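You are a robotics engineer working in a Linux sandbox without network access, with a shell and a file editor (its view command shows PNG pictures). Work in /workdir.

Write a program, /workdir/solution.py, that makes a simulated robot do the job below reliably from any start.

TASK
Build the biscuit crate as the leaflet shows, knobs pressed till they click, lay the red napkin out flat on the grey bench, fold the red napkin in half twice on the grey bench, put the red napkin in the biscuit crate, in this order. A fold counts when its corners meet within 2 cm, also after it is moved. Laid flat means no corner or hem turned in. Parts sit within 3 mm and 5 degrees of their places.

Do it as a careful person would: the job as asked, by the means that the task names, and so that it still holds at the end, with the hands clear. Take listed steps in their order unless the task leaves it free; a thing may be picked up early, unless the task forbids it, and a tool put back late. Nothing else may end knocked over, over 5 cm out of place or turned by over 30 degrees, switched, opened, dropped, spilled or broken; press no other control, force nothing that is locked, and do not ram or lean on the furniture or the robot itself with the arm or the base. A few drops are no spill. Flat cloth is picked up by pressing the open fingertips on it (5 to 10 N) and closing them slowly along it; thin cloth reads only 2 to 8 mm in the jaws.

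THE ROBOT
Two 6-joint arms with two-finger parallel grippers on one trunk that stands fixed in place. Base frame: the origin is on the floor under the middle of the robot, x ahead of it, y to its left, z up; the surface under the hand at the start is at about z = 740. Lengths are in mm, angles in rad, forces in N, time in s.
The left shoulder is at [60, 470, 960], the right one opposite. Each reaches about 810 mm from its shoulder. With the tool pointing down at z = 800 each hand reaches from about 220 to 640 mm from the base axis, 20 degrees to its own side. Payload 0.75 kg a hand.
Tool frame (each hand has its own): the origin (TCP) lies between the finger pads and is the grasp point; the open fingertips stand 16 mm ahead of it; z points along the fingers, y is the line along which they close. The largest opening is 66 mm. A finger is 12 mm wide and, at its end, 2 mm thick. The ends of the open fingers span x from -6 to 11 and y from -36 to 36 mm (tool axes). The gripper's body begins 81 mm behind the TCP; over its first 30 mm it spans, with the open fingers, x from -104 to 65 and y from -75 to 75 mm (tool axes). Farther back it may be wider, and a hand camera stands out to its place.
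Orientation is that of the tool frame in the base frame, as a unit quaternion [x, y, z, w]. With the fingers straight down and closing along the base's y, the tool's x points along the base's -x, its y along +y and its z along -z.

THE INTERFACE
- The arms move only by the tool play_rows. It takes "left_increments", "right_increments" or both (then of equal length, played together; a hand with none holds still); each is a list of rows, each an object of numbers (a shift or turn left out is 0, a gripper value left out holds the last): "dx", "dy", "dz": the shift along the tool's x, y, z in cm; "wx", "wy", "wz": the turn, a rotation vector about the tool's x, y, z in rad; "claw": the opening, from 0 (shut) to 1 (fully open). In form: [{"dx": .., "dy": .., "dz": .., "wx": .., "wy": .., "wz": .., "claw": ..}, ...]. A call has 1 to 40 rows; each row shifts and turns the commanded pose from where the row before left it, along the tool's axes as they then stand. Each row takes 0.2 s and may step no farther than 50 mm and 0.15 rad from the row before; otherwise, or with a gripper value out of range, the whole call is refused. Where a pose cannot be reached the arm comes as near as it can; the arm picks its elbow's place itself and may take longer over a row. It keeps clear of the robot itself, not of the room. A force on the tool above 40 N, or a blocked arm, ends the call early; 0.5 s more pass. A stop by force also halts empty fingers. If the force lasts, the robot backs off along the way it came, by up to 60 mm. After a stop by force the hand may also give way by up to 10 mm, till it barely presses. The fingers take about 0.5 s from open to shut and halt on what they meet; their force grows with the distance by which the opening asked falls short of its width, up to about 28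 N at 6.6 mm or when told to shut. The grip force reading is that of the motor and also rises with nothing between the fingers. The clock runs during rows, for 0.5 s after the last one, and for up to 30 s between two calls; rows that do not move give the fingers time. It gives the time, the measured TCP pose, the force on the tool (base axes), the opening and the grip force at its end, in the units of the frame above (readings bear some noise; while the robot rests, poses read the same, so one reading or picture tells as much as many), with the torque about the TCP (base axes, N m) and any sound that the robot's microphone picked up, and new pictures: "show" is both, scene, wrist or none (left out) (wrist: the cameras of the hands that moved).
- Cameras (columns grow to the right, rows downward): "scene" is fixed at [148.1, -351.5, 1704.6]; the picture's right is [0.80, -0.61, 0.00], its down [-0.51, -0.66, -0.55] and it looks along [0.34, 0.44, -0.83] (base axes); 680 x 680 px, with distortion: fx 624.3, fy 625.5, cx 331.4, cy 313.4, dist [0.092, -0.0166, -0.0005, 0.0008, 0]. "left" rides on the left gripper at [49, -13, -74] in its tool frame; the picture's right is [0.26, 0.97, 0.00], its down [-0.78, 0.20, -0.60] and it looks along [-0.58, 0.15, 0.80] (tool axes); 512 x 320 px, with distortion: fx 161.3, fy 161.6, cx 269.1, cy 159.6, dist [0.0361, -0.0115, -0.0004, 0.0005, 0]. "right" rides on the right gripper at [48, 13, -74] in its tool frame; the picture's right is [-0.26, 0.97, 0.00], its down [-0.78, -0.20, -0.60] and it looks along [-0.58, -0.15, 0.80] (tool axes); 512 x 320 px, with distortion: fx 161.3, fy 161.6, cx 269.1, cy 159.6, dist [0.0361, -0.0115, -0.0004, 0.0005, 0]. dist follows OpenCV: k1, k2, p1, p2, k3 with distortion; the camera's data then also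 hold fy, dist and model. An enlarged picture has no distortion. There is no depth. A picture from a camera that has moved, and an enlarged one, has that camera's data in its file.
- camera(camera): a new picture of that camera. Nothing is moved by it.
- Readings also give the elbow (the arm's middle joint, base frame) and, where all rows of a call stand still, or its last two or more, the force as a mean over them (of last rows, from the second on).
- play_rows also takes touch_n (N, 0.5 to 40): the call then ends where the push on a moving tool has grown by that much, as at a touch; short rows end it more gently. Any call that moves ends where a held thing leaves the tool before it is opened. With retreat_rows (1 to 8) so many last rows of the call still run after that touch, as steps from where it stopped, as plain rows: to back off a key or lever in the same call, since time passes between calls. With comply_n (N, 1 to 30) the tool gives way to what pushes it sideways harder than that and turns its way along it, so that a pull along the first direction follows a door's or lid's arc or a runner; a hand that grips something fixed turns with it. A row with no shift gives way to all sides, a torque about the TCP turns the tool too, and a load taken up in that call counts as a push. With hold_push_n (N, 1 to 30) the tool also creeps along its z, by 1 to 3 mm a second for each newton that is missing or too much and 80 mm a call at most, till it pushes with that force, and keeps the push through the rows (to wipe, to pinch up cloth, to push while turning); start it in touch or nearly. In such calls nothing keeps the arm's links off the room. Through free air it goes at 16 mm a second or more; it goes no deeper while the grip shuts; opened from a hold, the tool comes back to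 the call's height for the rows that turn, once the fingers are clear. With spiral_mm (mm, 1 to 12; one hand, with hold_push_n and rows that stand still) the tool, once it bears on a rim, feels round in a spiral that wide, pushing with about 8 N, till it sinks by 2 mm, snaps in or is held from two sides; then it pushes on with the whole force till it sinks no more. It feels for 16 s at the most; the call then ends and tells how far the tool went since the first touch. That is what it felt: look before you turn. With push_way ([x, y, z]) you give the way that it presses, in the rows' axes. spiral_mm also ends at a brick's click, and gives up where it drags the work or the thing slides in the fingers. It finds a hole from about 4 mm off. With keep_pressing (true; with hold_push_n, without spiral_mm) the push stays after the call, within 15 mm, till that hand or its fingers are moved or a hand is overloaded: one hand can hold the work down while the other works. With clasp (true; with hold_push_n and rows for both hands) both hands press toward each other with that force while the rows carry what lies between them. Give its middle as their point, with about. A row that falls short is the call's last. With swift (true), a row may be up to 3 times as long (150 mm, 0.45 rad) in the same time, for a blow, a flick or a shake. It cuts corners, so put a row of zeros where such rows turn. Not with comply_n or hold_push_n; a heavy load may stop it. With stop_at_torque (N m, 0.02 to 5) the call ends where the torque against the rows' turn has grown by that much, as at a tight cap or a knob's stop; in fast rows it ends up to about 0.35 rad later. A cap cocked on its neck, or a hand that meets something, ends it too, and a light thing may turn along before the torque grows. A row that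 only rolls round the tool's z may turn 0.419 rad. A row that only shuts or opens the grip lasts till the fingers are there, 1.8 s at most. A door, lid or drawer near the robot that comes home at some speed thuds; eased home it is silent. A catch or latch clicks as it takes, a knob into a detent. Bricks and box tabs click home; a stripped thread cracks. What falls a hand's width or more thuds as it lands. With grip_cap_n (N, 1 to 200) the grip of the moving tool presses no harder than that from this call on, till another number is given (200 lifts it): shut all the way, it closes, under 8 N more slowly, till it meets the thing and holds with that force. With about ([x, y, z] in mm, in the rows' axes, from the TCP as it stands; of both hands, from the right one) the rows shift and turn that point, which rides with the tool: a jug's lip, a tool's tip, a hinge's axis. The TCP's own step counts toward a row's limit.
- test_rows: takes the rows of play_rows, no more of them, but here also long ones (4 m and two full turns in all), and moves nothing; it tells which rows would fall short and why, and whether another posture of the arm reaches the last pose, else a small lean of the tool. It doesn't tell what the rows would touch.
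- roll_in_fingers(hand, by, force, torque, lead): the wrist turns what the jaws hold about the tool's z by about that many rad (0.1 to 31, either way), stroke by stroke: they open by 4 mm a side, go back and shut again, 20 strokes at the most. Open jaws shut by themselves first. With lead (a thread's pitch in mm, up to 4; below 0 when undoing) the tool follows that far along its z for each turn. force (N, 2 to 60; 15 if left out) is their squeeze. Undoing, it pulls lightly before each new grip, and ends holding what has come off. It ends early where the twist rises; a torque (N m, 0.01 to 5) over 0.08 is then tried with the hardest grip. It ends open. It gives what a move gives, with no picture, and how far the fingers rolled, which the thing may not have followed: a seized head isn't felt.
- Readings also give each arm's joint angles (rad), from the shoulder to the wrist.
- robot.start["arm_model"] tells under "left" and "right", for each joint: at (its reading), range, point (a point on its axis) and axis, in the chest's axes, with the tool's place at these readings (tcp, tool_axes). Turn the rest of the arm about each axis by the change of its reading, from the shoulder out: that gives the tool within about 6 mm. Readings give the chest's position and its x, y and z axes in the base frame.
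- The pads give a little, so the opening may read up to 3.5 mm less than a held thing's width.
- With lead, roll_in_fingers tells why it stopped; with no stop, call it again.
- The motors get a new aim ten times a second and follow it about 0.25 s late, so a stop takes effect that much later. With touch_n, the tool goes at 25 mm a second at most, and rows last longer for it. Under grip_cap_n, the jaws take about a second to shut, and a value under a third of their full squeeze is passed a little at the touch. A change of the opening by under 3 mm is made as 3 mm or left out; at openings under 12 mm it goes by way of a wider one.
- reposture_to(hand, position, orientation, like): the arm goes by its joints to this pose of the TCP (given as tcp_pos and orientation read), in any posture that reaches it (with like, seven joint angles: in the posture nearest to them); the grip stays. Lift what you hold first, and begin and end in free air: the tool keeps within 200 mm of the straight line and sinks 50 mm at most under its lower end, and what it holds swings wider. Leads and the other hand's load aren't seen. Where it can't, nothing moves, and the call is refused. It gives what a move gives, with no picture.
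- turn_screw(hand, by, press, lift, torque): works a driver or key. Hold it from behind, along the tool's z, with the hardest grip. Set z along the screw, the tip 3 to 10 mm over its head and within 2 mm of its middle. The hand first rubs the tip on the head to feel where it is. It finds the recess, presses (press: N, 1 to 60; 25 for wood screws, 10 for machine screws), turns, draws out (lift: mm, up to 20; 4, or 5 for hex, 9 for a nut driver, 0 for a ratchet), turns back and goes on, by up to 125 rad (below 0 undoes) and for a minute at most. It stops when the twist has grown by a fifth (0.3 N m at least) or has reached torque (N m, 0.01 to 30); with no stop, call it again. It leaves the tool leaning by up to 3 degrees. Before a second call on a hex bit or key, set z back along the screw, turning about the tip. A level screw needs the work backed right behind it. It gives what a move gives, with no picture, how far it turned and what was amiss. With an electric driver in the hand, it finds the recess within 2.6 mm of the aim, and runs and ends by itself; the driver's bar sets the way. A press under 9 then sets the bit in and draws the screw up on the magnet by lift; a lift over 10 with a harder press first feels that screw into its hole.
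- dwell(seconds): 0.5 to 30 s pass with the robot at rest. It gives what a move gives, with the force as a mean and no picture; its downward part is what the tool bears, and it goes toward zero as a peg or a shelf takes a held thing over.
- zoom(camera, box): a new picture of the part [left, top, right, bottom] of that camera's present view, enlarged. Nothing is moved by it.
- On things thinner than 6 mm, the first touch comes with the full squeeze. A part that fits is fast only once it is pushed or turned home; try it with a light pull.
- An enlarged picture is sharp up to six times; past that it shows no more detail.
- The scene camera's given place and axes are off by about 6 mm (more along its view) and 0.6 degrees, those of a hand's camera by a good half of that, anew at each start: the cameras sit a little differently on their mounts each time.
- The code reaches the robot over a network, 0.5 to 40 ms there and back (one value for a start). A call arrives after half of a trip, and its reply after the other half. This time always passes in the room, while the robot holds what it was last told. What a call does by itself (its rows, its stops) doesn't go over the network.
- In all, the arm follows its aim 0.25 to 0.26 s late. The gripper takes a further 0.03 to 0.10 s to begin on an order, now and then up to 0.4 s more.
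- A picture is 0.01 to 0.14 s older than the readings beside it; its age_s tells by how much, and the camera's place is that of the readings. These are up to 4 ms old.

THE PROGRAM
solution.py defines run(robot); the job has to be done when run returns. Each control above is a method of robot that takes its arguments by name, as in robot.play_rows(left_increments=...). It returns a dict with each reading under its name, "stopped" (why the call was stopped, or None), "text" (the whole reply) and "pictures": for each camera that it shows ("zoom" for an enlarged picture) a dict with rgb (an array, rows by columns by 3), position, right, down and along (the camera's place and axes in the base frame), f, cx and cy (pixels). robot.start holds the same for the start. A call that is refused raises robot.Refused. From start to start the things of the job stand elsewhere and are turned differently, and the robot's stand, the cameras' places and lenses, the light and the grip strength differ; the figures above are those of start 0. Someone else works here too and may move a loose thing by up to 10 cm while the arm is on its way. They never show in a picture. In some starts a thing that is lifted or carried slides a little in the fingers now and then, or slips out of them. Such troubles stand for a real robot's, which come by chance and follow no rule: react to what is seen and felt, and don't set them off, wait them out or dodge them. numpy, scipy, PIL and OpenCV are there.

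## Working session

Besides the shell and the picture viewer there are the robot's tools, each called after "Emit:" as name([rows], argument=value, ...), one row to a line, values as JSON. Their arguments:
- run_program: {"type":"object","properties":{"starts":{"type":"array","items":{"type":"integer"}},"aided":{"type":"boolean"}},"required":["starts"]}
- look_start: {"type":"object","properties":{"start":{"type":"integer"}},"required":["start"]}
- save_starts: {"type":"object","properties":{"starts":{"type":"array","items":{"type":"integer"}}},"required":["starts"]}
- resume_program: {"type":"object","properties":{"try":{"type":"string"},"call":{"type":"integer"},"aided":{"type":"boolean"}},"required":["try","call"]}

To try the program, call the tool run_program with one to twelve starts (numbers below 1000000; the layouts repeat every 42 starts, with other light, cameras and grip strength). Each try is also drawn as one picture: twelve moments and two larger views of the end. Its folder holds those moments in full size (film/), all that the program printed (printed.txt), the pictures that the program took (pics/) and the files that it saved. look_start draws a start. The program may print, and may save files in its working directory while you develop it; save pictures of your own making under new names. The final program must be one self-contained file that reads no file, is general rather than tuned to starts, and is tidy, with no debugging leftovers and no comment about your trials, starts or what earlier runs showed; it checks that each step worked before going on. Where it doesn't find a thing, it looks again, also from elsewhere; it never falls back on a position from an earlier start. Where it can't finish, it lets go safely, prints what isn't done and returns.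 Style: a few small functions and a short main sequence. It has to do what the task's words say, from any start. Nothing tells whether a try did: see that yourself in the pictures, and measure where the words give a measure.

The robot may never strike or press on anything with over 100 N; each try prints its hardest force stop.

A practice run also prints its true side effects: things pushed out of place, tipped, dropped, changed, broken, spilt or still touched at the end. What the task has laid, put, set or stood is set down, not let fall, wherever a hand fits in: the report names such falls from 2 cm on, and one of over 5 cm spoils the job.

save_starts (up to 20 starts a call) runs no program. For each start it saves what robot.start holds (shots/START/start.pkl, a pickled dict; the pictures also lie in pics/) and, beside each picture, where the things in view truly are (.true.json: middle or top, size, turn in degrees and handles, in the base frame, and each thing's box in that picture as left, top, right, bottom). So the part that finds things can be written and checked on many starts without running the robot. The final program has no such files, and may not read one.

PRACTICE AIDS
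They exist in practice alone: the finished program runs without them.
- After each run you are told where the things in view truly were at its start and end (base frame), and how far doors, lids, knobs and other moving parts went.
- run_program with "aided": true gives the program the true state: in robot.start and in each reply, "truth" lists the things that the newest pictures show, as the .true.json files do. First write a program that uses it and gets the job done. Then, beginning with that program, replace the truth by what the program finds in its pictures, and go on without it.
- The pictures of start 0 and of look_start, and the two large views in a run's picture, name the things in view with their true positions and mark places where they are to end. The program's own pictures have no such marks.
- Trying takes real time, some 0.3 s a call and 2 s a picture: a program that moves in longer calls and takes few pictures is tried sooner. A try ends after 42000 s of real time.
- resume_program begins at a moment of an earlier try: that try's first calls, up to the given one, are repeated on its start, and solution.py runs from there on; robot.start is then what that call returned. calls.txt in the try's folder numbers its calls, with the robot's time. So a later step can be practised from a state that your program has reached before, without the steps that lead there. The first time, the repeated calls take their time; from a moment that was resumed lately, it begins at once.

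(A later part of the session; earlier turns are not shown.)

```bash
cd /workdir && cat lib/g_arm.py
```

```text
# ---------------------------------------------------------------- arms

UPPER, FOREARM, HAND, ELBOW_OFFSET = 305.85, 300.0, 199.8, 0.196
FLANGE = np.array([[0.0, 0, 1], [0, 1, 0], [-1, 0, 0]])
LIMITS = np.array([[-2.9, 2.9], [-1.7, 1.19], [0.5, 2.9], [-2.9, 2.9], [-1.65, 2.05], [-2.9, 2.9]])
SLACK = 10.0
EASY = np.array([0, 0, 0, 0, 1.0, 0])
STIFFNESS = np.array([200, 200, 200, 60, 60, 60]) * 1e3      # N mm / rad
HAND_BOXES = (((-26, 26), (-79, 79), (-98, -70)), ((20, 69), (-35, 35), (-95, -64)),      # the hand's body in tool axes, with a margin
              ((-122, -22), (-28, 28), (-140, -88)), ((-45, 45), (-45, 45), (-250, -98)))
HAND_CORNERS = np.vstack([block(*box) for box in HAND_BOXES])
HAND_BALLS = np.array([[-87, 0, -116, 41], [-2, -26, -75, 62], [-2, 26, -75, 62], [41, 0, -86, 36], [0, 0, -172, 53]])


def links(q):
    """Elbow, wrist and tool pose at the joint angles q, from the shoulder."""
    waist = rotation(q[0] * Z)
    fore = waist @ rotation((q[1] + q[2] - np.pi / 2) * Y) @ rotation(q[3] * X)
    R = fore @ rotation(q[4] * Y) @ rotation(q[5] * X) @ FLANGE
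    elbow = UPPER * waist @ [np.sin(q[1] + ELBOW_OFFSET), 0, np.cos(q[1] + ELBOW_OFFSET)]
    wrist = elbow + FOREARM * fore[:, 0]
    return elbow, wrist, frame(wrist + HAND * R[:, 2], R)


def angles(T, near):
    """Joint angles for a tool pose (from the shoulder), the wrist's as near as can be to `near`."""
    w = T[:3, 3] - HAND * T[:3, 2]
    span = np.linalg.norm(w)
    bend = np.arccos(np.clip((span ** 2 - UPPER ** 2 - FOREARM ** 2) / (2 * UPPER * FOREARM), -1, 1))
    q = [np.arctan2(w[1], w[0]),
         np.arccos(w[2] / span) - np.arctan2(FOREARM * np.sin(bend), UPPER + FOREARM * np.cos(bend)) - ELBOW_OFFSET,
         bend + ELBOW_OFFSET]
    rest = (rotation(q[0] * Z) @ rotation((q[1] + q[2] - np.pi / 2) * Y)).T @ T[:3, :3] @ FLANGE.T
    a, b, c = np.arctan2(rest[1, 0], -rest[2, 0]), np.arccos(np.clip(rest[0, 0], -1, 1)), np.arctan2(rest[0, 1], rest[0, 2])
    wrists = [near[3:] + wrap(np.array(v) - near[3:], 2 * np.pi) for v in ((a, b, c), (a + np.pi, -b, c + np.pi))]
    return np.r_[q, min(wrists, key=lambda v: np.abs(v - near[3:]) @ [1, 1, 0.3])]


def off_trunk(q):
    """How far the hand, as balls (middle and radius), stays from the trunk and from the foot of its arm."""
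    x, y, z = apply(links(q)[2], HAND_BALLS[:, :3]).T
    outside = (x - 109, z + 135), (np.hypot(x, y) - 103, z + 81), (np.hypot(x, y) - 74, z + 37)
    return (np.linalg.norm(np.maximum(outside, 0), axis=1) - HAND_BALLS[:, 3]).min()


def between_hands(A, B):
    """How far two hands, as balls, stay from each other."""
    a, b = (apply(T, HAND_BALLS[:, :3]) for T in (A, B))
    return (np.linalg.norm(a[:, None] - b, axis=-1) - HAND_BALLS[:, 3] - HAND_BALLS[:, 3:]).min()


def lags(q):
    """How far friction and weight hold each joint back while its reading rises, and while it falls."""
    lifting = 0.65 + 0.004 * np.hypot(*links(q)[1][:2])
    return np.radians([[-0.12, 0.25, 0.0, -0.15, -0.25, -0.15], [0.12, lifting, 0.7, 0.15, 0.25, 0.15]])


def line(start, *stops, step=25.0):
    """Poses along straight lines from the start through the stops."""
    path = [start]
    for T in stops:
        A, d = path[-1], gap(path[-1], T)
        n = int(np.ceil(max(np.linalg.norm(d[:3]) / step, np.linalg.norm(d[3:]) / min(0.1, step / 150), 0.5)))
        path += [nudged(A, d * (i + 1) / n) for i in range(n)]
    return path[1:]


def stop_in(reply):
    """Why a call ended early, if it did."""
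    return reply["stopped"] or ("out of reach" if "out of reach" in reply["text"] else None)


class Arm:
    """One arm. pose is where the tool truly is, goal where it was last sent, aim what the motors were told for that."""

    def __init__(self, robot, side):
        self.robot, self.side, self.camera = robot, side, Camera(robot, side)
        self.signs = np.array([-1, 1, 1, -1, 1, -1]) if side == "left" else np.ones(6)
        self.shoulder = np.add(robot.start["chest position"], robot.start["arm_model"][side]["point"][1])
        self.errors = np.zeros(15)       # of the joints' zeros, of the shoulder's place, and of the camera's mount
        self.sightings, self.clicks = [], 0
        self.read(robot.start)
        self.goal, self.q, self.aim, self.way = self.pose, self.joints, self.told(self.joints), np.ones(6)
        self.at, self.trim = self.joints, np.zeros(6)
        self.inner = 1                   # which finger, by the tool's y, is on the side of the cloth that the hand holds
        self.wall = 618.0                # the room's left wall lies beyond this
        self.mount = inv(self.aim) @ self.camera.first.eye

    def read(self, reply):
        get = lambda name: np.array(reply[f"{self.side}_{name}"], float)
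        told = frame(get("tcp_pos") - self.shoulder, Rotation.from_quat(get("orientation")).as_matrix())
        self.joints = angles(told, np.delete(get("joint angles"), 2) * self.signs)
        self.width, self.squeeze = float(get("width")), float(get("grasp_force"))
        self.force = get("wrist_force") #D
        self.stopped, self.clock = stop_in(reply), reply["clock"]
        self.clicks += any(line.startswith("heard") and ("snap" in line or "click" in line) for line in reply["text"].splitlines())

    @property
    def pose(self):
        return self.forward(self.joints, self.errors)

    def bones(self, q):
        """Points along the upper arm, the forearm and the hand."""
        elbow, wrist, tool = links(q)
        return np.linspace([0 * Z, elbow, wrist], [elbow, wrist, tool[:3, 3]], 16, axis=1) + self.shoulder

    def told(self, q):
        return shifted(links(q)[2], self.shoulder)

    def forward(self, q, errors):
        return shifted(links(q + errors[:6])[2], self.shoulder + errors[6:9])

    def posture(self, T, near=EASY, slack=0.0):
        """The joint readings at which the tool truly is at T; None where it is out of reach.
        Plans keep a margin, of which a move may use some (slack, mm) for its corrections."""
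        q = angles(shifted(T, -self.shoulder - self.errors[6:9]), near) - self.errors[:6]
        x, y, z = apply(T, HAND_CORNERS).T
        by_shelf, by_leaflet = (x > 500) & (y < -540 - slack), (y > -190) & (z < 1020) & (x > 655 + slack + 0.45 * (z - BENCH))
        clear = y.max() < self.wall + slack and not np.any(by_shelf | by_leaflet)
        within = np.all(np.abs(q - LIMITS.mean(1)) < np.ptp(LIMITS, axis=1) / 2 + 0.012 * slack)
        return q if clear and within and (x.min() > 220 or off_trunk(q) > 6 - 2 * slack) else None

    def postures(self, path, q, slack=0.0):
        """The joint readings along a path that begins next to q; None where the arm cannot follow it."""
        found = [q]
        for T in path:
            found.append(self.posture(T, found[-1], slack))
            if found[-1] is None or np.abs(found[-1] - found[-2]).max() > 0.6:
                return None
        return found[1:]

    # the camera on the hand

    def joints_of(self, picture):
        return angles(shifted(picture.eye @ inv(self.mount), -self.shoulder), self.joints)

    def eye(self, q, errors=None):
        errors = self.errors if errors is None else errors
        return self.forward(q, errors) @ nudged(self.mount, errors[9:])

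    def learn(self, q, eye):
        """Takes in where the camera was found to be at these joint readings, and works out the arm's errors anew."""
        noise = eye.doubt + np.diag(np.repeat([0.3, 0.001], 3)) ** 2
        self.sightings.append((q, eye.T, np.linalg.cholesky(np.linalg.inv(noise)).T))
        usual = np.r_[np.radians([1, 0.7, 0.7, 3, 3, 3]), 5, 5, 3, 4, 4, 4, np.radians([0.35] * 3)]
        misses = lambda x: np.concatenate([x] + [w @ gap(self.eye(q, x * usual), T) for q, T, w in self.sightings])
        self.errors = least_squares(misses, self.errors / usual, loss="soft_l1", f_scale=3).x * usual

    # moving

    def aim_for(self, q, lead=True):
        """What to tell the motors for these readings."""
        if lead:
            moves = np.abs(q - self.at) > 0.0015
            self.way, self.at = np.where(moves, np.sign(q - self.at), self.way), np.where(moves, q, self.at)
        self.q = q
        return self.told(q - np.where(self.way > 0, *lags(q)) + self.trim)

    def aims(self, path, lead):
        postures = self.postures(path, self.q, SLACK)
        if postures is None:
            raise Failed(f"the {self.side} arm cannot reach {path[-1][:3, 3].round()}")
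        return [self.aim] + [self.aim_for(q, lead) for q in postures]

    def took(self, reply, path, aims):
        """Notes a reply. After a stop the aim is about where the tool is."""
        self.read(reply)
        self.goal, self.aim = path[-1], aims[-1]
        if self.stopped:
            self.goal, self.q, self.aim, self.trim = self.pose, self.joints, self.told(self.joints - lags(self.joints).mean(0)), np.zeros(6)
        self.at = np.where(np.abs(self.joints - self.at) > 0.009, self.joints, self.at)

    def play(self, path, width=None, lead=True, **options):
        return play({self: path}, width, lead, **options)

    def move(self, *stops, step=25.0, rest=0, **options):
        path = line(self.goal, *stops, step=step)
        return self.play(path + path[-1:] * rest, **options)

    def grip(self, width, rows=3, **options):
        self.play([self.goal] * rows, width, **options)

    def settle(self):
        """Reads the arm anew, and from now on allows for what its joints have fallen short by."""
        self.read(self.robot.dwell(seconds=0.5))
        self.trim += 0.5 * np.clip(self.q - self.joints, -0.008, 0.008)

    def relax(self, rows=2):
        """Stops pushing on whatever the tool touches."""
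        self.play(line(self.goal, self.pose, step=6) + [self.pose] * rows, lead=False)

    def leaning(self, force):
        """The aim at which the tool, which rests on something, pushes on it with this force."""
        slopes = np.array([gap(links(self.q)[2], links(self.q + 1e-4 * d)[2])[:3] / 1e-4 for d in np.eye(6)])
        self.trim = slopes @ force / STIFFNESS
        return self.aim_for(self.q, False)

    def lean_on(self, force):
        aims = [self.aim] + line(self.aim, self.leaning(force), step=2.5)
        return send({self: [self.goal]}, {self: aims + aims[-1:]})

    def rise(self, height, step=25.0):
        """Goes straight up as far as the arm can, and the rest of the way by raising its upper arm."""
        path = [self.goal] + line(self.goal, shifted(self.goal, max(height - self.goal[2, 3], 0) * Z), step=step)
        while len(path) > 1 and self.postures(path, self.q, SLACK) is None:
            path.pop()
        q = (self.postures(path, self.q, SLACK) or [self.q])[-1]
        while path[-1][2, 3] < height - 3 and q[1] > LIMITS[1, 0]:
            q = q - [0, step / 600, 0, 0, 0, 0]
            path.append(self.forward(q, self.errors))
        self.play(path[1:] or path)

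    def off_wall(self, T, q):
        """A pose next to T with room for the hand to turn, and its posture; None if T has that room."""
        short = max(T[1, 3], (T[:3, 3] - HAND * T[:3, 2])[1]) + 135 - self.wall
        postures = self.postures(line(T, shifted(T, -short * Y)), q) if short > 0 else None
        return postures and (shifted(T, -short * Y), postures[-1])

    def swing(self, T, q=None):
        """Goes to T by the joints, through free air."""
        q = self.posture(T) if q is None else q
        if q is None:
            raise Failed(f"the {self.side} arm cannot reach {T[:3, 3].round()}")
        leaving, coming = self.off_wall(self.goal, self.q), self.off_wall(T, q)
        if leaving:
            self.move(leaving[0])
        self.reposture(*(coming or (T, q)))
        if coming:
            self.move(T)

    def reposture(self, T, q):
        """One move by the joints or, where the robot finds no way at once, several that turn the wrist high over the bench."""
        if not self.by_joints(T, q):
            for wrist in np.linspace(self.joints[3:], q[3:], 5):
                high = np.r_[0.6 * self.signs[0], -0.1, 1.9, wrist]
                self.by_joints(self.forward(high, self.errors), high)
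            if not self.by_joints(T, q):
                raise Failed(f"the {self.side} arm finds no way to {T[:3, 3].round()}")

    def by_joints(self, T, q):
        before, self.trim = (self.q, self.at, self.way), np.zeros(6)
        aim = self.aim_for(q)
        try:
            self.took(self.robot.reposture_to(
                hand=self.side, position=aim[:3, 3].tolist(), orientation=Rotation.from_matrix(aim[:3, :3]).as_quat().tolist(),
                like=np.insert(q * self.signs, 2, 0).tolist()), [T], [aim])
        except self.robot.Refused as reason:
            log('   REFUSED swing', self.side, self.joints, q, str(reason)[:90])
            self.q, self.at, self.way = before
            return False
        return True


def play(paths, width=None, lead=True, **options):
    """Plays a path for one arm, or equally long ones for both. True if it ran to its end."""
    return send(paths, {arm: arm.aims(path, lead) for arm, path in paths.items()}, width, **options)


def send(paths, aims, width=None, jaws=None, **options):
    count = len(next(iter(aims.values()))) - 1
    rows = {arm: [] for arm in paths}
    for i, opening in enumerate(np.broadcast_to(width, count)):
        steps = {arm: gap(poses[i], poses[i + 1]) for arm, poses in aims.items()}
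        parts = int(max(max(np.linalg.norm(d[:3]) / 48, np.linalg.norm(d[3:]) / 0.145) for d in steps.values())) + 1
        for (arm, d), k in itertools.product(steps.items(), range(parts)):
            axes = nudged(aims[arm][i], d * k / parts)[:3, :3]
            row = dict(zip(("dx", "dy", "dz", "wx", "wy", "wz"), (np.r_[d[:3] @ axes / 10, d[3:] @ axes] / parts).round(7).tolist()))
            rows[arm].append(row if opening is None or jaws is not None and arm not in jaws else dict(row, claw=float(opening) / OPENING))
    first = next(iter(paths))
    for i in range(0, len(rows[first]), 40):
        reply = first.robot.play_rows(**{arm.side + "_increments": rows[arm][i:i + 40] for arm in paths}, **options)
        if stop_in(reply):
            break
    for arm, path in paths.items():
        arm.took(reply, path, aims[arm])
    return not stop_in(reply)
```

```bash
cd /workdir && cat lib/l_napkin.py lib/n_flat.py lib/p_main.py
```

```text
# ---------------------------------------------------------------- seeing the napkin

SIDE, CHECK, STRIPE = 327.0, 38.5, 12.0  # the napkin's side, and the pitch and width of its pale stripes
DOT = 1.5                                # mm to a pixel of the map
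MAP = np.stack(np.meshgrid(np.arange(190, 730, DOT), np.arange(-700, 380, DOT), [BENCH + 1]), -1)[:, :, 0]


def weave(u, v):
    """The dye at a point, measured from the napkin's white corner: 0 is white or off the napkin, 1 is red."""
    inside = (np.minimum(u, v) > 0) & (np.maximum(u, v) < SIDE)
    return np.float32(inside * (0.5 * (u % CHECK > STRIPE) + 0.5 * (v % CHECK > STRIPE)))


def disc(radius):
    return cv2.getStructuringElement(cv2.MORPH_ELLIPSE, (2 * int(radius / DOT) + 1,) * 2)


def sample(chart, points):
    """The values of a map at a sheet of points."""
    return cv2.remap(np.float32(chart), np.float32((points[..., :2] - MAP[0, 0, :2]) / DOT), None, cv2.INTER_LINEAR)


def patch(T, half):
    """A square sheet of points round the origin of T, one for each pixel."""
    span = np.arange(-int(half / DOT), int(half / DOT) + 1) * DOT
    return apply(T, np.stack(np.meshgrid(span, span, [0]), -1)[:, :, 0])


def unlike(dye, free, pattern, weights):
    """For each place of a pattern on a map, how much they differ where the view is free, and how much of the view is free."""
    over = lambda chart, kernel: cv2.filter2D(np.float32(chart), -1, np.float32(kernel), borderType=cv2.BORDER_CONSTANT)
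    seen = np.maximum(over(free, weights), 1e-3)
    squares = over(free * dye ** 2, weights) - 2 * over(free * dye, weights * pattern) + over(free, weights * pattern ** 2)
    return np.sqrt(np.maximum(squares, 0) / seen), seen / weights.sum()


class Look:
    """The bench as it would look from straight above: its dye, where the view is free, and where the napkin is."""

    def __init__(self, things, picture, eye, floor=0.0, forearm=()):
        at = np.float32(picture.project(MAP + floor * Z, eye) - 0.5)
        flat = lambda image: cv2.remap(np.float32(image), at, None, cv2.INTER_LINEAR)
        hidden = (paint(things, lambda p: picture.project(p, eye), eye, tuple(picture.size)) >= 0) | (picture.likeness("robot") > 0.5)
        for point in forearm:
            radius = 26 * picture.f / max(apply(inv(eye), point)[2], 50)
            hidden |= cv2.circle(np.zeros(hidden.shape, np.uint8), picture.project(point, eye).astype(int).tolist(), int(radius), 1, -1) > 0
        self.free = flat(~ndimage.binary_dilation(ndimage.binary_opening(hidden, iterations=2), iterations=3)) > 0.99
        self.dye = flat(picture.likeness("pink") + picture.likeness("red")) * self.free / 2
        cloth = (self.dye > 0.25) & (cv2.dilate(np.uint8(self.dye > 0.75), disc(14)) > 0)
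        labels = ndimage.label(cv2.morphologyEx(np.uint8(cloth), cv2.MORPH_CLOSE, disc(9)))[0]
        self.mask = ndimage.binary_fill_holes(labels == 1 + np.argmax(np.bincount(labels.ravel(), minlength=2)[1:]))
        self.points = MAP[self.mask]
        self.area = len(self.points) * DOT ** 2
        self.whole = self.area > 0.1 * SIDE ** 2 and np.sum(cv2.dilate(np.uint8(self.mask), disc(6)) & ~self.free) < 0.004 * len(self.points)
        self.picture, self.eye = picture, eye #D

    def outline(self):
        pixels = max(cv2.findContours(np.uint8(self.mask), cv2.RETR_EXTERNAL, cv2.CHAIN_APPROX_NONE)[0], key=len)[:, 0]
        return ndimage.gaussian_filter1d(MAP[pixels[:, 1], pixels[:, 0]], 2, axis=0, mode="wrap")

    def rim(self):
        """Places all round the outline, each with the heading into the cloth and how well the stripes run with the outline there."""
        outline, places = self.outline(), []
        for point, way in list(zip(outline, np.roll(outline, -14, axis=0) - np.roll(outline, 14, axis=0)))[::8]:
            inward = max(heading(way) + 90, heading(way) - 90, key=lambda h: sample(self.mask, patch(frame(point + 9 * level(h)), 6)).sum())
            dye = sample(self.dye, patch(frame(point + 27 * level(inward), turn(Z, inward)), 26))
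            places.append((point, inward, (dye.mean(0).var() + dye.mean(1).var()) / (dye.var() + 1e-3)))
        return places

    def corners(self):
        """The napkin's own corners that lie open on the bench, the clearest first: how unlike the pattern each is,
        and its pose (x and y along its hems)."""
        window = tuple(slice(s.start, s.stop, 2) for s in ndimage.find_objects(cv2.dilate(np.uint8(self.mask), disc(45)))[0])
        trials = []
        for number, angle in itertools.product(range(4), range(0, 360, 4)):
            local = patch(frame(R=turn(Z, -angle)), 58)
            depth = local[..., :2].min(-1)
            weights = (depth > -13) * ramp(np.linalg.norm(local, axis=-1), 58, 30)
            uv = (local - [SIDE / 2, SIDE / 2, 0]) @ turn(Z, 90 * number).T + SIDE / 2
            pattern = cv2.GaussianBlur(weave(uv[..., 0], uv[..., 1]), (0, 0), 1.2)
            differs, seen = unlike(self.dye[window], self.free[window], pattern[::2, ::2], weights[::2, ::2])
            trials.append(np.where(seen > 0.85, differs, 1))
        least, which = np.min(trials, axis=0), np.argmin(trials, axis=0)
        best = (least < 0.2) & (least == ndimage.minimum_filter(least, int(30 / DOT)))
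        found = [(float(d), frame(p, turn(Z, 4 * (k % 90)))) for d, p, k in zip(least[best], MAP[window][best], which[best])]
        return sorted(found, key=lambda corner: corner[0])

    def squares(self, least=0.55):
        """The middles of the red squares, of which at least so much is to be seen."""
        _, _, stats, middles = cv2.connectedComponentsWithStats(np.uint8(self.mask & (self.dye > 0.75)), connectivity=4)
        share = stats[:, 4] * (DOT / (CHECK - STRIPE)) ** 2
        return MAP[0, 0, :2] + DOT * middles[(share > least) & (share < 1.45)]

    def edge(self, point, inward):
        """Where the napkin begins along a line through a point; None if it does not begin near there."""
        steps = np.arange(-36, 37.0)
        line_up = apply(frame(point, turn(Z, inward)), np.stack(np.meshgrid(steps, np.arange(-13, 14), [0]), -1)[:, :, 0])
        cloth = (2 * (sample(self.dye, line_up).mean(0) > 0.2) - 1) * (sample(self.free, line_up).mean(0) > 0.5)
        at = np.argmin(np.cumsum(cloth))
        if 8 <= at < len(steps) - 9 and cloth[at - 8:at].mean() < -0.5 < 0.5 < cloth[at + 1:at + 9].mean():
            return point + (steps[at] + 0.5) * level(inward)

    def box(self):
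        """The four corners of the napkin as it lies: near right, far right, far left, near left."""
        points = np.c_[cv2.boxPoints(cv2.minAreaRect(np.float32(self.points[:, :2]))), [BENCH + 1] * 4]
        return self.trued(points[[np.argmax(points @ level(wrap(heading(points[1] - points[0]), 90) + a)) for a in (-135, -45, 45, 135)]])

    def trued(self, points):
        """Four rough corners, each moved on to the edges next to it where these are to be seen."""
        corners = points.copy()
        for i, side in itertools.product(range(4), (-1, 1)):
            along, across = (unit(points[(i + k) % 4] - points[i]) for k in (side, -side))
            found = self.edge(points[i] + 30 * along + 8 * across, heading(across))
            corners[i] += 0 if found is None else (found - points[i]) @ across * across
        return corners


def grid_of(places):
    """Numbers the middles of red squares by row and column, from 0. Also gives the grid's two steps."""
    steps = (places[:, None] - places).reshape(-1, 2) @ [1, 1j]
    axes = turn(Z, np.degrees(np.angle((steps[np.abs(np.abs(steps) - CHECK) < 5] ** 4).sum())) / 4)[:2, :2]
    checks = places @ axes / CHECK
    numbers = np.round(checks - np.angle(np.exp(2j * np.pi * checks).sum(0)) / (2 * np.pi))
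    return numbers - numbers.min(0), CHECK * axes.T


def lies_flat(look):
    """Whether all the napkin's squares are to be seen, in rows of their full length, with no corner or hem missing round them."""
    places = look.squares()
    log('   squares', len(places), 'area', look.area / SIDE ** 2)
    if len(places) != 64:
        return False
    numbers, steps = grid_of(places)
    if np.any(numbers.max(0) != 7) or len(np.unique(numbers, axis=0)) < 64:
        return False
    rows, bends = places[np.lexsort(numbers.T)].reshape(8, 8, 2), places - numbers @ steps
    shortest = np.linalg.norm([rows[0] - rows[-1], rows[:, 0] - rows[:, -1]], axis=-1).min()

    def spread(checks):
        weights = np.exp(-2.5 * np.linalg.norm(checks[..., None, :] - numbers, axis=-1))
        return checks @ steps + weights @ bends / weights.sum(-1, keepdims=True)

    uv = np.stack(np.meshgrid(*[np.arange(-9, SIDE + 9, DOT)] * 2, indexing="ij"), -1)
    pattern, checks = weave(uv[..., 0], uv[..., 1]), (uv - (CHECK + STRIPE) / 2) / CHECK
    sheets = [sample(look.dye, spread(np.where(flips, 7 - checks, checks))) for flips in itertools.product((0, 1), repeat=2)]
    dye = min(sheets, key=lambda sheet: np.abs(sheet - pattern).mean())
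    missing = cv2.distanceTransform(np.uint8((dye < 0.15) & (cv2.blur(pattern, (3, 3)) > 0.2)), cv2.DIST_L2, 5).max() * DOT
    log('   flat: ripple', float(np.ptp(bends, axis=0).max()), 'missing', float(missing), 'short', float(7 * CHECK - shortest))
    return missing < 4.4 and shortest > 7 * CHECK - 7


def look_with(cell, arm, middle, half, floor=0.0):
    """A look at a square of the bench with a hand's camera, or with the scene camera."""
    picture, eye = cell.views([np.r_[middle[:2], BENCH] + block([-half, half], [-half, half], [0])], [arm] if arm else [], not arm)[0]
    things = [thing for thing in cell.things if thing is not cell.base or not floor]
    look = Look(things, picture, eye.T, floor, () if arm else cell.right.bones(cell.right.joints)[1])
    draw_look(look, middle, half)
    return look


def look_over(cell, arm, spot, half=190, floor=0.0):
    """A look from above with a free hand."""
    target = np.r_[spot[:2], BENCH]
    poses = [aimed(arm, target, 140 + half, heading(arm.shoulder - target), elevation) for elevation in (88 if floor else 75, 65, 55, 45)]
    arm.swing(next((T for T in poses if arm.posture(T) is not None), poses[-1]))
    arm.grip(OPENING, 1)
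    return look_with(cell, arm, target, half, floor)


def find_napkin(cell, near=(455, 0), half=360):
    """Looks for the napkin with the scene camera, and with the hands' cameras where that does not show all of it."""
    cell.room_over = relief(cell.things)
    clear_view(cell, near)
    looks = [look_with(cell, None, near, half)]
    for spot in ((480, -250), (620, -400), (470, 80)):
        park(*cell.arms)
        if looks[-1].whole:
            return looks[-1]
        spot = looks[-1].points.mean(0) if looks[-1].area > 0.04 * SIDE ** 2 else spot
        looks.append(look_over(cell, cell.left if spot[1] > -120 else cell.right, spot, 260))
    park(*cell.arms)
    look = max(looks, key=lambda look: look.area)
    if look.area < 0.1 * SIDE ** 2:
        raise Failed("the napkin is not to be seen")
    return look


# ---------------------------------------------------------------- laying the napkin flat

MIDDLE = np.array([450, 0, BENCH + 1])   # where the napkin is laid out and folded
SPAN = SIDE - 2 * DEPTH + 2              # how far apart the hands are when they hold the two ends of a hem


def by_corner(T):
    """The places on a corner's two hems where it can be taken, each with the heading into the cloth."""
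    return [(apply(T, (DEPTH - 1) * hem), heading(T[:3, :3] @ inward)) for hem, inward in ((X, Y), (Y, X))]


def hardship(cell, arm, hem, inners=(1, -1)):
    return footing(cell, arm, hem[0] + (DEPTH / 2 - 7) * level(hem[1]), hem[1], DEPTH + 16, inners)[0]


def take_best(cell, offers, depth=DEPTH):
    """Of offers (cost, arm, place on the napkin's edge), takes the one that is easiest. Gives the arm, or None."""
    offers = sorted(((cost + cell.chance.uniform(0, 0.7) + 5 * sum(np.linalg.norm(hem[0] - spot) < 25 for spot in cell.missed), arm, hem)
                     for cost, arm, hem in offers), key=lambda offer: offer[0])
    rated = [(cost + hardship(cell, arm, hem), arm, hem) for cost, arm, hem in offers[:24]]
    cost, arm, hem = min(rated, key=lambda offer: offer[0], default=(np.inf, None, None))
    log('take best', cost, arm and arm.side, hem)
    if cost < 9:
        taken = scoop(cell, {arm: hem}, depth) and got_hold(arm)
        cell.missed = [] if taken else cell.missed[-3:] + [hem[0]]
        return arm if taken else None


def corner_offers(corners, arms):
    return [(50 * max(differs - 0.13, 0), arm, hem) for differs, T in corners for hem in by_corner(T) for arm in arms]


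def rim_offers(look, arms, away_from):
    """Places on the napkin's outline: the cheapest are those on a hem, far from a given point."""
    rim = look.rim()
    far = np.array([np.linalg.norm(point - away_from) for point, _, _ in rim])
    return [(4.5 - 2 * hemlike + (far.max() - d) / 30, arm, (point, inward)) for (point, inward, hemlike), d in zip(rim, far) for arm in arms]


def side_offers(look, tail, arm):
    """Places on the outline of the trailed napkin, about a third of a hem's length from its end."""
    for point, inward, hemlike in look.rim():
        far = np.linalg.norm(point - tail)
        if 80 < far < 150:
            yield abs(far - 112) / 25 + 4 * (1 - hemlike), arm, (point, inward)


def trail(arm, start, end, twist=0.0):
    """Lifts the napkin till it hangs free from one hand, and lowers it on a slope from one place to another,
    so that its lowest corner lies open behind."""
    start, end, now = np.r_[start, BENCH], np.r_[end, BENCH], stance_of(arm)
    x, y, facing = min(now[0], 590), now[1], now[5] + 90 * arm.inner
    stops = [x, max(y, -400), BENCH + 200], [x, max(y, -380), BENCH + 445], [x, max(y, min(start[1], -190)), BENCH + 445]
    stances = [holding(arm, stop, facing) for stop in stops]
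    arm.inner, inward = -side_of(arm), heading(start - end) + twist
    glide({arm: stances + [holding(arm, start + 445 * Z, inward)]}, 22, 5)
    nap(arm.robot, 'hung')
    glide({arm: [holding(arm, start + k * (end - start) + up * Z, inward) for k, up in ((0.25, 385), (0.6, 270), (1, 120))]})


def put_aside(cell):
    """Sees to it that the napkin is out of the crate's way, at the far right of the bench."""
    for _ in range(8):
        look = find_napkin(cell, (480, -270))
        nap(cell.robot, 'aside')
        log('in lane', np.sum(look.points[:, 0] < 535) * DOT ** 2, look.area)
        if np.sum(look.points[:, 0] < 535) * DOT ** 2 < 300:
            return
        arm = take_best(cell, corner_offers(look.corners(), [cell.right]) + rim_offers(look, [cell.right], look.points.mean(0)))
        if arm:
            trail(arm, (632, -215), (640, -410))
            let_go(arm)
    raise Failed("the napkin is in the crate's way")


def abreast(cell):
    """How each hand's inner finger has to point for the hands to stand side by side without twisting what they hold."""
    turned = wrap(90 - heading(stance_of(cell.left) - stance_of(cell.right)))
    return {arm: np.clip(stance_of(arm)[5] + turned + 44 * side_of(arm), -146, 146) - 44 * side_of(arm) + 90 * arm.inner for arm in cell.arms}


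def hands_apart(cell):
    return np.linalg.norm((stance_of(cell.left) - stance_of(cell.right))[:3])


def draw_out(cell, span, unsure=None):
    """Hangs the napkin from both hands in front of the bench, and draws it on to the bench over the edge, which wipes it open.
    A hand that may have either hem of its corner is turned toward the other hand."""
    inwards = {arm: -75 * side_of(arm) if arm is unsure else inward for arm, inward in abreast(cell).items()}
    route = lambda *stops: {arm: [holding(arm, [x, side_of(arm) * span / 2, BENCH + up], inward) for x, up in stops] for arm, inward in inwards.items()}
    log('lay out', span, [round(wrap(v)) for v in inwards.values()])
    back_off(cell.arms, 130)
    glide(route((380, 345), (210, 345)), 24, 2)
    nap(cell.robot, 'hang2')
    glide(route((210, 150), (260, 80)), 18)
    glide(route((400, 45), (540, 34), (602, 24)))


def lay_out(cell, span=SPAN, unsure=None):
    draw_out(cell, span, unsure)
    roll_out(cell.arms, 0, 24, 32)


def by_the_tail(cell, other):
    """With the hem beside the opposite corner in the other hand, the napkin hangs with a neighbouring corner lowest.
    Drawn out, it shows that corner, and the other hand takes it. False if no corner lies open there."""
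    log('span')
    draw_out(cell, min(hands_apart(cell) + 8, 300))
    nap(cell.robot, 'tri')
    let_go(other)
    for _ in range(2):
        look = look_over(cell, other, (400, 0))
        apex = look.points[np.argmin(look.points[:, 0])]
        near = [(differs, T) for differs, T in look.corners() if T[0, 3] < min(apex[0] + 45, 450)]
        log('apex', apex, [(round(d, 2), T[:2, 3].round()) for d, T in near])
        if take_best(cell, corner_offers(near, [other]) + (rim_offers(look, [other], apex + 400 * X) if apex[0] < 410 else [])):
            return True
    return False


def next_corner(cell, holder):
    """With one corner in a hand, trails the napkin over the bench and gets a neighbouring corner into the other hand.
    Where the first hand turns out to hold no corner, the other takes over by the trailing end. Gives the hand that was first, or None."""
    for _ in range(7):
        other, side = cell.other(holder), side_of(holder)
        park(other)
        trail(holder, (320, -150 * side), (575, 205 * side), cell.chance.uniform(-40, 40))
        nap(cell.robot, 'kite')
        look, head = look_over(cell, other, (420, -20 * side), 210), stance_of(holder)[:3] * [1, 1, 0] + BENCH * Z
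        if look.area < 0.1 * SIDE ** 2 or np.linalg.norm(look.points - head, axis=1).min() > 130:
            break
        tail = look.points[np.argmax((look.points - head) @ [-0.6, -0.8 * side, 0])]
        length, corners = np.linalg.norm(tail - head), [(c, np.linalg.norm(c[1][:3, 3] - head)) for c in look.corners()]
        flanks = [c for c, far in corners if c[0] < 0.165 and 170 < far < min(length - 70, 275)]
        log('KITE', length, tail, [(round(c[0], 2), round(far)) for c, far in corners], 'flanks', len(flanks), 'hems', 1)
        if length <= 335:
            offers = corner_offers([c for c, far in corners if far > 170], [other]) + rim_offers(look, [other], head + 100 * Z)
            if not any(take_best(cell, offers) for _ in range(2)):
                break
            let_go(holder)
            holder = other
        elif take_best(cell, corner_offers(flanks, [other])) or take_best(cell, side_offers(look, tail, other)) and by_the_tail(cell, other):
            return holder
    let_go(holder)


def pluck_up(cell, look):
    """Pinches the napkin somewhere well inside its outline. Gives the arm, or None."""
    inside = MAP[cv2.erode(np.uint8(look.mask), disc(22)) > 0]
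    spot = cell.chance.choice(inside if len(inside) else look.points)
    arm = cell.left if spot[1] > 0 else cell.right
    return arm if pluck(cell, arm, spot) and got_hold(arm) else None


def hem_hold(cell, arm, inner, look, corners, end, toward, inward):
    """Where a hand takes a hem by one end: next to a corner that lies open, or else well away from it.
    Gives a cost, whether it is next to the corner, and the place."""
    outline = look.outline()
    ways = [(4.0, False, (outline[np.argmin(np.linalg.norm(outline - end - 80 * unit(toward - end), axis=1))], inward))]
    for differs, T in corners:
        if np.linalg.norm(T[:3, 3] - end) < 50 and abs(wrap(heading(T[:, 0]) - inward, 90)) < 25:
            ways += [(25 * max(differs - 0.12, 0) + abs(wrap(hold[1] - inward)) / 90, True, hold) for hold in by_corner(T)]
    return min(((cost + hardship(cell, arm, hold, [inner]), at_corner, hold) for cost, at_corner, hold in ways), key=lambda way: way[0])


def lay_anew(cell, look):
    """Takes a napkin that lies fairly open by its near or its far hem, and lays it out again."""
    box, corners, offers = look.box(), look.corners(), []
    for ends, inners in itertools.product((box[[3, 0]], box[[2, 1]]), ((-1, 1), (1, 1), (-1, -1))):
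        inward = heading(box.mean(0) - ends.mean(0))
        costs, at_corners, holds = zip(*(hem_hold(cell, arm, inner, look, corners, *pair, inward)
                                         for arm, inner, pair in zip(cell.arms, inners, (ends, ends[::-1]))))
        if np.linalg.norm(holds[0][0] - holds[1][0]) > (218 if sum(inners) else 166):
            offers.append((sum(costs) + cell.chance.uniform(0, 2), all(at_corners), holds, inners))
    cost, by_corners, holds, inners = min(offers, key=lambda offer: offer[0], default=(np.inf, False, None, None))
    log('take hem', cost, by_corners, holds, inners, [round(o[0], 1) for o in offers], [(round(d, 2), T[:2, 3].round()) for d, T in corners])
    if cost < 16 and scoop(cell, dict(zip(cell.arms, holds)), inners=dict(zip(cell.arms, inners))) and got_hold(*cell.arms):
        lay_out(cell, SPAN if by_corners else hands_apart(cell) + 6)


def open_up(cell, look):
    """Gets two neighbouring corners of a crumpled or folded napkin into the hands, and lays it out."""
    holder = take_best(cell, corner_offers(look.corners(), cell.arms) + rim_offers(look, cell.arms, look.points.mean(0)))
    holder = holder or pluck_up(cell, look)
    holder = holder and next_corner(cell, holder)
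    if holder:
        lay_out(cell, unsure=holder)


def in_place(corners):
    """Whether the napkin lies about square to the robot, where both hands can take it by the middle."""
    return np.all(np.abs(corners.mean(0) - MIDDLE)[:2] < 40) and abs(heading(corners[1] - corners[0])) < 14


def lay_flat(cell):
    """Works on the napkin, however it lies, till it is flat."""
    near = (520, -150)
    while cell.has_time():
        look, near = find_napkin(cell, near), MIDDLE
        nap(cell.robot, 'round')
        if lies_flat(look) and in_place(look.box()):
            return
        cell.layings = (cell.layings + 1) % 6 if look.area > 0.62 * SIDE ** 2 else 0
        (lay_anew if cell.layings else open_up)(cell, look)
    raise Failed("the napkin is not laid flat")


# ---------------------------------------------------------------- the job

def free_hands(cell):
    """Sets down whatever the hands hold, and takes them clear."""
    room_over = relief(cell.things)
    for arm in cell.arms:
        for elsewhere in (False, True):
            with contextlib.suppress(Failed, cell.robot.Refused):
                if 1 < arm.width < 27 and arm.squeeze > 0.25:
                    if elsewhere:
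                        arm.swing(frame([400, 330 * side_of(arm), CARRY + 25], pointing_down()))
                    spare = room_over(apply(arm.goal, hand_points(arm.width))) - 26
                    glide({arm: [at_height(arm, stance_of(arm)[2] - BENCH - max(spare, 0))]}, 10)
                break
        with contextlib.suppress(Failed, cell.robot.Refused):
            any(arm.play([arm.goal] * 3, max(arm.width, 36), grip_cap_n=200) for _ in range(2))
            back_off([arm], 170)
    for arm in cell.arms:
        with contextlib.suppress(Failed, cell.robot.Refused):
            park(arm)


def persist(cell, step, tries, undo=None):
    """Does a step. After a failure it frees the hands, undoes what is in the way, and begins the step anew."""
    for attempt in range(tries):
        try:
            if attempt and undo:
                undo(cell)
            return step(cell)
        except (Failed, cell.robot.Refused) as reason:
            log('RETRY', step.__name__, reason)
            if attempt == tries - 1 or not cell.has_time():
                raise
            free_hands(cell)


def build_crate(cell):
    parts = survey(cell)
    for arm in cell.arms:
        calibrate(cell, arm, cell.base)
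        park(arm)
    persist(cell, put_aside, 3)
    move_crate(cell, cell.left, CRATE_AT, 9)
    build_walls(cell, parts)
    checkpoint(cell, 'walls')
    if persist(cell, fit_knobs, 3):
        print("Not done: a knob is on its peg but was not heard to click.")


def make_room(cell):
    """Moves the crate from between the hands to the right."""
    put_aside(cell)
    move_crate(cell, cell.right, CRATE_ASIDE, 13)


def stow_napkin(cell):
    lay_flat(cell)
    checkpoint(cell, 'flat')
    fold(cell, 1)
    checkpoint(cell, 'once')
    fold(cell, 2)
    checkpoint(cell, 'twice')
    put_in(cell)


def run(robot):
    robot = Spy(robot) #D
    cell = Cell(robot)
    try:
        build_crate(cell)
        checkpoint(cell, 'built')
        persist(cell, make_room, 3)
        checkpoint(cell, 'room')
        persist(cell, stow_napkin, 30, take_out)
        log('DONE')
    except (Failed, robot.Refused) as reason:
        print(f"Not done: {reason}.")
        log('FAILED', reason)
    free_hands(cell)
```

```bash
cd /workdir && cat lib/dev.py && cat exp/w3.py && cat exp/d_f2.py d_f2.py 2>/dev/null; ls exp runs | tail -80; cat mk.sh lr.sh
```

```text
import time, pickle, os
np.set_printoptions(precision=1, suppress=True, linewidth=200)
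LOG = open('log.txt', 'w')
CLOCK = [0.0, 0]; SEEN = {}
def log(*a):
    print('%4.0f #%d' % tuple(CLOCK), *['%.2f' % x if isinstance(x, float) else x for x in a], file=LOG); LOG.flush()
class Spy:
    def __init__(s, robot): s.r = robot; s.start = robot.start; s.Refused = robot.Refused
    def __getattr__(s, n):
        f = getattr(s.r, n)
        def g(**k):
            CLOCK[1] += 1
            r = f(**k)
            if 'clock' in r: CLOCK[0] = r['clock']
            if P.get('jaws') and 'left_width' in r: log('      jaws', n, {a: b for a, b in k.items() if 'incr' not in a and n == 'play_rows'}, [np.round([row['claw'] * 66 for row in v if 'claw' in row][-2:], 1).tolist() for a, v in k.items() if 'incr' in a], r['left_width'], r['left_grasp_force'], '|', r['right_width'], r['right_grasp_force'])
            for name in {t['name'] for t in r.get('truth', [])}:
                for c in [np.array(t['centre']) for t in r['truth'] if t['name'] == name and 'centre' in t and 'napkin' not in name]:
                    old = SEEN.setdefault(name, [])
                    if all(np.linalg.norm(c - o) > 12 for o in old):
                        old.append(c)
                        if c[2] < 800 and CLOCK[1] > 8: log('   TRUTH', name, c)
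            if r.get('stopped'): log('   STOP', n, r['stopped'][:150])
            for l in r.get('text', '').split('\n'):
                if 'out of reach' in l: log('   SHORT', l[:200])
            for l in r.get('text', '').split('\n'):
                if 'sound' in l or 'hear' in l: log('   SOUND', l[:150])
            return r
        return g
def rep(a, tag=''):
    g = gap(a.goal, a.pose)
    log(tag, a.side[0], 'p', a.pose[:3, 3], 'err', g[:3], np.degrees(g[3:]), 'F', a.force, 'w', a.width)
def truths(robot, cam='scene'):
    return robot.camera(camera=cam).get('truth', [])
def truth(robot, name, cam='scene'):
    return [t for t in truths(robot, cam) if t['name'] == name]
def true_frame(t,z=740,dyaw=90):
    return frame([*t['centre'][:2],z],turn(Z,t['yaw']+dyaw))
def deg(g): return np.r_[g[:3], np.degrees(g[3:])]
def draw(name, views, things, others=()):
    ims=[]
    for pic, eye in views:
        im = pic.rgb.copy()
        for t in things:
            pts,px,n,free=visible_edges(t,list(things)+[o for o in others if o not in things],pic,eye.T,False)
            for p,f in zip(px,free):
                x,y=p.astype(int); im[y:y+2,x:x+2]=(0,255,255) if f else (0,0,255)
        k=400/im.shape[0]
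        ims.append(cv2.resize(im,None,fx=k,fy=k,interpolation=cv2.INTER_AREA if k<1 else cv2.INTER_CUBIC))
    cv2.imwrite('v%04d_%s.jpg' % (CLOCK[1], name), np.hstack(ims)[..., ::-1])
def checkpoint(cell, name):
    import copy
    r = cell.robot
    for o in (cell, cell.scene, *cell.arms, *[a.camera for a in cell.arms]): o.robot = None
    shapes = {id(globals()[n]): n for n in ('BASE', 'RAIL', 'RED', 'CREAM', 'GREEN', 'KNOB', 'RACK')}
    state = dict(call=CLOCK[1], scene_eye=cell.scene_eye, things=[(t.T, shapes[id(t.shape)], cell.built.get(t)) for t in cell.things],
                 arms=[{k: v for k, v in a.__dict__.items() if k not in ('camera', 'robot', 'holding')} for a in cell.arms], start=r.start)
    for o in (cell, cell.scene, *cell.arms, *[a.camera for a in cell.arms]): o.robot = r
    pickle.dump(state, open('%s%d.pkl' % (name, CLOCK[1]), 'wb')); log('CHECKPOINT', name)
def restore(robot, path, call=None):
    state = pickle.load(open(path, 'rb')); now = robot.start
    robot.start = state['start']; CLOCK[1] = call or state['call']
    cell = Cell(robot); cell.scene_eye = state['scene_eye']
    for a, d in zip(cell.arms, state['arms']): a.__dict__.update(d)
    if call:
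        now = robot.dwell(seconds=0.5)
        for a in cell.arms:
            a.read(now); a.goal, a.q, a.aim, a.at, a.trim = a.pose, a.joints, a.told(a.joints), a.joints, np.zeros(6)
    for T, n, place in state['things']:
        t = Guess(T, globals()[n]); cell.things.append(t)
        if place is not None: cell.built[t] = place
        if n == 'BASE': cell.base = t
        if n == 'RACK': cell.rack = t
    return cell
def draw_look(look, middle, half, name='look', marks=()):
    h = half * 1.15; n = 330 if half > 120 else 200
    xs = middle[0] + np.linspace(h, -h, n); ys = middle[1] + np.linspace(h, -h, n)
    P = np.stack(np.broadcast_arrays(xs[:, None], ys[None, :], 741.), -1)
    im = cv2.remap(look.picture.rgb, (look.picture.project(P, look.eye) - 0.5).astype(np.float32), None, cv2.INTER_LINEAR)
    px = lambda p: (int((middle[1] + h - p[1]) * (n - 1) / (2 * h)), int((middle[0] + h - p[0]) * (n - 1) / (2 * h)))
    for T in marks:
        if np.ndim(T) == 1: cv2.circle(im, px(T), 3, (0, 0, 255), 1)
        else:
            for d in (X, Y): cv2.line(im, px(T[:3, 3]), px(apply(T, 30 * d)), (0, 0, 255), 1)
    cv2.imwrite(('v%04d_%s.jpg' if half > 120 or PEEK[0] else 'h%04d_%s.jpg') % (CLOCK[1], name), im[..., ::-1])
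    p = look.picture
    if not marks: pickle.dump(dict(rgb=p.rgb, f=p.f, centre=p.centre, eye=look.eye, white=p.white, middle=middle, half=half), open('v%04d_%s.pkl' % (CLOCK[1], name), 'wb'))
def snap(arm, at, tag, half=55):
    pic = arm.camera.shoot(arm.camera.box_round(np.asarray(at) + block([-half, half], [-half, half], [0, 25]), arm.eye(arm.joints), 0))
    cv2.imwrite('p%04d_%s.jpg' % (CLOCK[1], tag), pic.rgb[..., ::-1])
ORACLE = [None]
def gaps(robot, tag, layers=0, cam='scene'):
    t = nap(robot, tag, cam); ORACLE[0] = None
    if t:
        C = np.array(t['own_corners'])
        g = [round(float(np.linalg.norm(C[i] - C[j]))) for i, j in ((0, 1), (0, 2), (0, 3), (1, 2), (1, 3), (2, 3))]
        log('      gaps', tag, g)
        if layers > 1 and P.get('oracle'): ORACLE[0] = (sorted(g)[1] if layers == 2 else max(g)) <= P['oracle']
def nap(robot, tag='', cam='scene'):
    if 'truth' not in robot.start: return
    r = robot.camera(camera=cam)
    if tag in ('hang2', 'end') or tag[:1] == '!': cv2.imwrite('v%04d_s_%s.jpg' % (CLOCK[1], tag), np.asarray(r['pictures'][cam]['rgb'])[..., ::-1])
    for t in r.get('truth', []):
        if 'napkin' in t['name']:
            log('   NAP', tag, np.array(t['own_corners']).astype(int).tolist(), t['lies_open'], t['top_z']); return t
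PEEK = [False]; P = {}
def peek(arms, tag, half=40):
    if PEEK[0]:
        for a in arms: snap(a, stance_of(a)[:3] - 8 * Z, tag + a.side[0], half); rep(a, '    ' + tag)
def next_params():
    import json
    todo = json.load(open('/workdir/tmp/params.json')); json.dump(todo[1:], open('/workdir/tmp/params.json', 'w'))
    P.update(todo[0]); log('PARAMS', todo[0])
def zoomed(cell, at, tag, half=200):
    pic = cell.scene.shoot(cell.scene.box_round(np.asarray(at) + block([-half, half], [-half, half], [0]), cell.scene_eye, 0))
    cv2.imwrite('p%04d_%s.jpg' % (CLOCK[1], tag), pic.rgb[..., ::-1])


def run(robot):
    robot = Spy(robot); next_params()
    cell = restore(robot, '/workdir/runs/' + P['from'], P.get('call')); L, R = cell.arms
    cell.room_over = relief(cell.things)
    try:
        exec(open("/workdir/exp/" + P["do"]).read(), {**globals(), **locals()})
    except Failed as e:
        log('FAILED', e); print('FAILED', e)
PEEK[0] = True
fold(cell, 2); checkpoint(cell, 'twice')
if P.get('way'): put_in(cell); log('STOWED')
else: laid_corners(cell, 4)
092_start0
092_start11
092_start13
092_start17
092_start2
092_start20
092_start27
092_start31
092_start35
092_start40
092_start5
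092_start9
093_start0
093_start11
093_start13
093_start17
093_start2
093_start20
093_start27
093_start31
093_start35
093_start40
093_start5
093_start9
094_start0
095_start0
095_start1
095_start2
095_start3
095_start4
095_start5
096_start1
096_start11
096_start13
096_start17
096_start20
096_start3
096_start35
096_start4
096_start40
096_start6
096_start7
096_start9
097_start10
097_start11
097_start14
097_start19
097_start21
097_start23
097_start25
097_start27
097_start31
097_start32
097_start5
097_start6
098_start10
099_start10
100_start10
101_start13
101_start16
101_start18
101_start2
101_start22
101_start26
101_start29
101_start34
101_start38
101_start4
101_start7
101_start9
102_start13
103_start13
104_start13
105_start13
106_start13
107_start13
108_start13
109_start13
110_start13
111_start13
#!/bin/bash
# usage: mk.sh exp-file
cd /workdir; cat lib/[a-z]_*.py lib/dev.py "$@" > solution.py; python3 -c "import ast;ast.parse(open('solution.py').read())"
d=$(ls -dt runs/*/ | head -1); date -u; echo $d; grep -v "TRUTH${1:+\|$1}" $d/log.txt | sed 's/the held thing left the tool.*/left/' | cut -c1-200
```

```bash
cd /workdir && cat runs/111_start13/log.txt | cut -c1-220; ls runs/111_start13; cat show.py
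```

```text
   0 #0 PARAMS {'from': '101_start13/once725.pkl', 'call': 743, 'do': 'd_f2.py', 'oracle': 24, 'way': 'B'}
 978 #744    TRUTH green fir side [ 364. -521.  775.]
 978 #744    TRUTH green fir side [ 375. -291.  775.]
 978 #744    TRUTH crate base [ 370. -406.  779.]
 978 #744    TRUTH red star side [ 255. -401.  775.]
 978 #744    TRUTH crate parts board [474. 422. 750.]
 978 #744    TRUTH cream arched side [ 485. -410.  786.]
 980 #748    NAP laid2 [[619, -71, 742], [290, -78, 754], [283, -84, 741], [617, -69, 741]] 0.50 757.00
 980 #748       gaps laid2 [329, 336, 3, 16, 327, 334]
 980 #748 NEAT 2 [ 5.5  7.4 11.2 15.2] squares 33 regular 32 [ 4.6  4.8  5.1  5.1  5.9 11.9]
 980 #748   plan left 1.00 [284.7  66.8 743.5  -0.3  -0.   92.5] -1
 980 #748   plan right 0.59 [292.9 -49.9 743.5   0.3   0.  -87.5] 1
 987 #753   edges (array([276.7,  66.4, 741. ]), 2.4877251724959724) (array([284.9, -50.3, 741. ]), 2.4877251724959724) [276.2  66.4 741. ] [286.4 -50.2 741. ]
 987 #753   plan left 1.00 [284.2  66.7 743.5  -0.3  -0.   92.5] -1
 987 #753   plan right 0.59 [294.4 -49.8 743.5   0.3   0.  -87.5] 1
1001 #760   straddle [0.9 1.7 0.1 2.4] [ 2.   1.7 -0.1  2.2]
1004 #761    STOP play_rows stopped in row 8 (right hand): the held thing left the tool; the commanded pose is now the measured one
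1009 #763    STOP play_rows stopped in row 1 (left hand): the held thing left the tool; the commanded pose is now the measured one
1009 #763    jaws stopped 2.30 [2.6, 1.7]
1010 #764   clamp [(2.6, 2.6), (2.0, 2.2)]
1012 #765    STOP play_rows stopped in row 4 (left hand): the held thing left the tool; the commanded pose is now the measured one
1013 #766   SCOOPED 30.00 [2.6, 2.0] [2.0, 2.0] [1.1, 1.4]
1013 #767     up l p [290.4  73.4 779.6] err [-0.  -1.9 -0.6] [-0.2  0.4 -0. ] F [ 2.9 -5.1 -5.7] w 2.00
1013 #768     up r p [301.2 -58.6 777.4] err [-0.1 -0.8 -3.9] [-0.5  0.3 -0.1] F [-0.6 -1.2 -7.6] w 2.00
1013 #769    NAP scooped [[601, -71, 742], [299, -85, 782], [272, -81, 741], [600, -68, 741]] 0.48 782.00
1013 #769       gaps scooped [305, 329, 3, 49, 304, 328]
1018 #771    NAP apex [[601, -71, 742], [454, -84, 865], [358, 34, 741], [600, -68, 741]] 0.33 865.00
1018 #771       gaps apex [192, 265, 3, 196, 192, 263]
1018 #772     apex l p [451.5  83.5 864.5] err [-2.1  0.1 -5.7] [ 0.5  0.1 -0.5] F [-9.9  8.4  0.4] w 2.00
1018 #773     apex r p [456.  -52.2 865.2] err [-2.1 -0.2 -5. ] [-0.5  0.3  0.2] F [-11.8  -9.6  -0.3] w 2.00
1023 #775    NAP down [[605, -72, 742], [584, -80, 762], [455, 13, 750], [604, -69, 741]] 0.25 773.00
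1023 #775       gaps down [30, 173, 3, 159, 31, 170]
1023 #776     down l p [580.8  92.9 766.7] err [-3.5  0.9 -5.7] [ 0.4  0.4 -0.3] F [-11.7   6.1   4. ] w 2.00
1023 #777     down r p [585.5 -50.2 765.3] err [-3.  -0.8 -6.5] [-0.2  0.6  0.4] F [-15.2  -8.3   3.8] w 2.00
1026 #780    NAP out [[611, -68, 742], [615, -72, 742], [478, 21, 747], [610, -65, 741]] 0.25 774.00
1026 #780       gaps out [6, 160, 3, 166, 9, 158]
1026 #780 CHECKPOINT twice
1031 #784    NAP laid4 [[611, -68, 742], [615, -72, 742], [478, 21, 747], [610, -65, 741]] 0.25 774.00
1031 #784       gaps laid4 [6, 160, 3, 166, 9, 158]
1031 #784 NEAT 4 [ 1.5  4.6  7.5 11.5] squares 16 regular 12 [ 5.3  5.5 10.5 10.6 10.9 18.3]
1031 #784 FAILED the napkin is not neatly folded
calls.txt
film
film.png
log.txt
p0767_upl.jpg
p0768_upr.jpg
p0772_apexl.jpg
p0773_apexr.jpg
p0776_downl.jpg
p0777_downr.jpg
pics
printed.txt
solution.py
twice780.pkl
v0747_look.jpg
v0747_look.pkl
v0752_look.jpg
v0752_look.pkl
v0753_look.jpg
v0753_look.pkl
v0783_look.jpg
v0783_look.pkl
import sys, glob
from PIL import Image, ImageDraw
# show.py width file... : packs pictures in rows, scaled to a height
H=int(sys.argv[1]); W=1400
ims=[]
for f in sys.argv[2:]:
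    i=Image.open(f).convert('RGB')
    if '_s_' in f: i=i.crop((130,130,600,600))
    k=min(H/i.height, W/i.width); i=i.resize((int(i.width*k),int(i.height*k)),Image.LANCZOS)
    ImageDraw.Draw(i).text((3,3),'/'.join(f.split('/')[-2:])[4:-4],fill=(0,0,255)); ims.append(i)
x=y=0; pos=[]
for i in ims:
    if x+i.width>W: x=0;y+=H
    pos.append((x,y)); x+=i.width
M=Image.new('RGB',(max(p[0]+i.width for p,i in zip(pos,ims)),y+H))
for p,i in zip(pos,ims): M.paste(i,p)
M.save('/workdir/tmp/m.jpg',quality=88); print(M.size)
```

```bash
cd /workdir && python3 show.py 330 runs/111_start13/v0747_look.jpg runs/111_start13/v0752_look.jpg runs/111_start13/v0753_look.jpg runs/111_start13/p07*.jpg runs/111_start13/v0783_look.jpg
```

```text
(1386, 1320)
```

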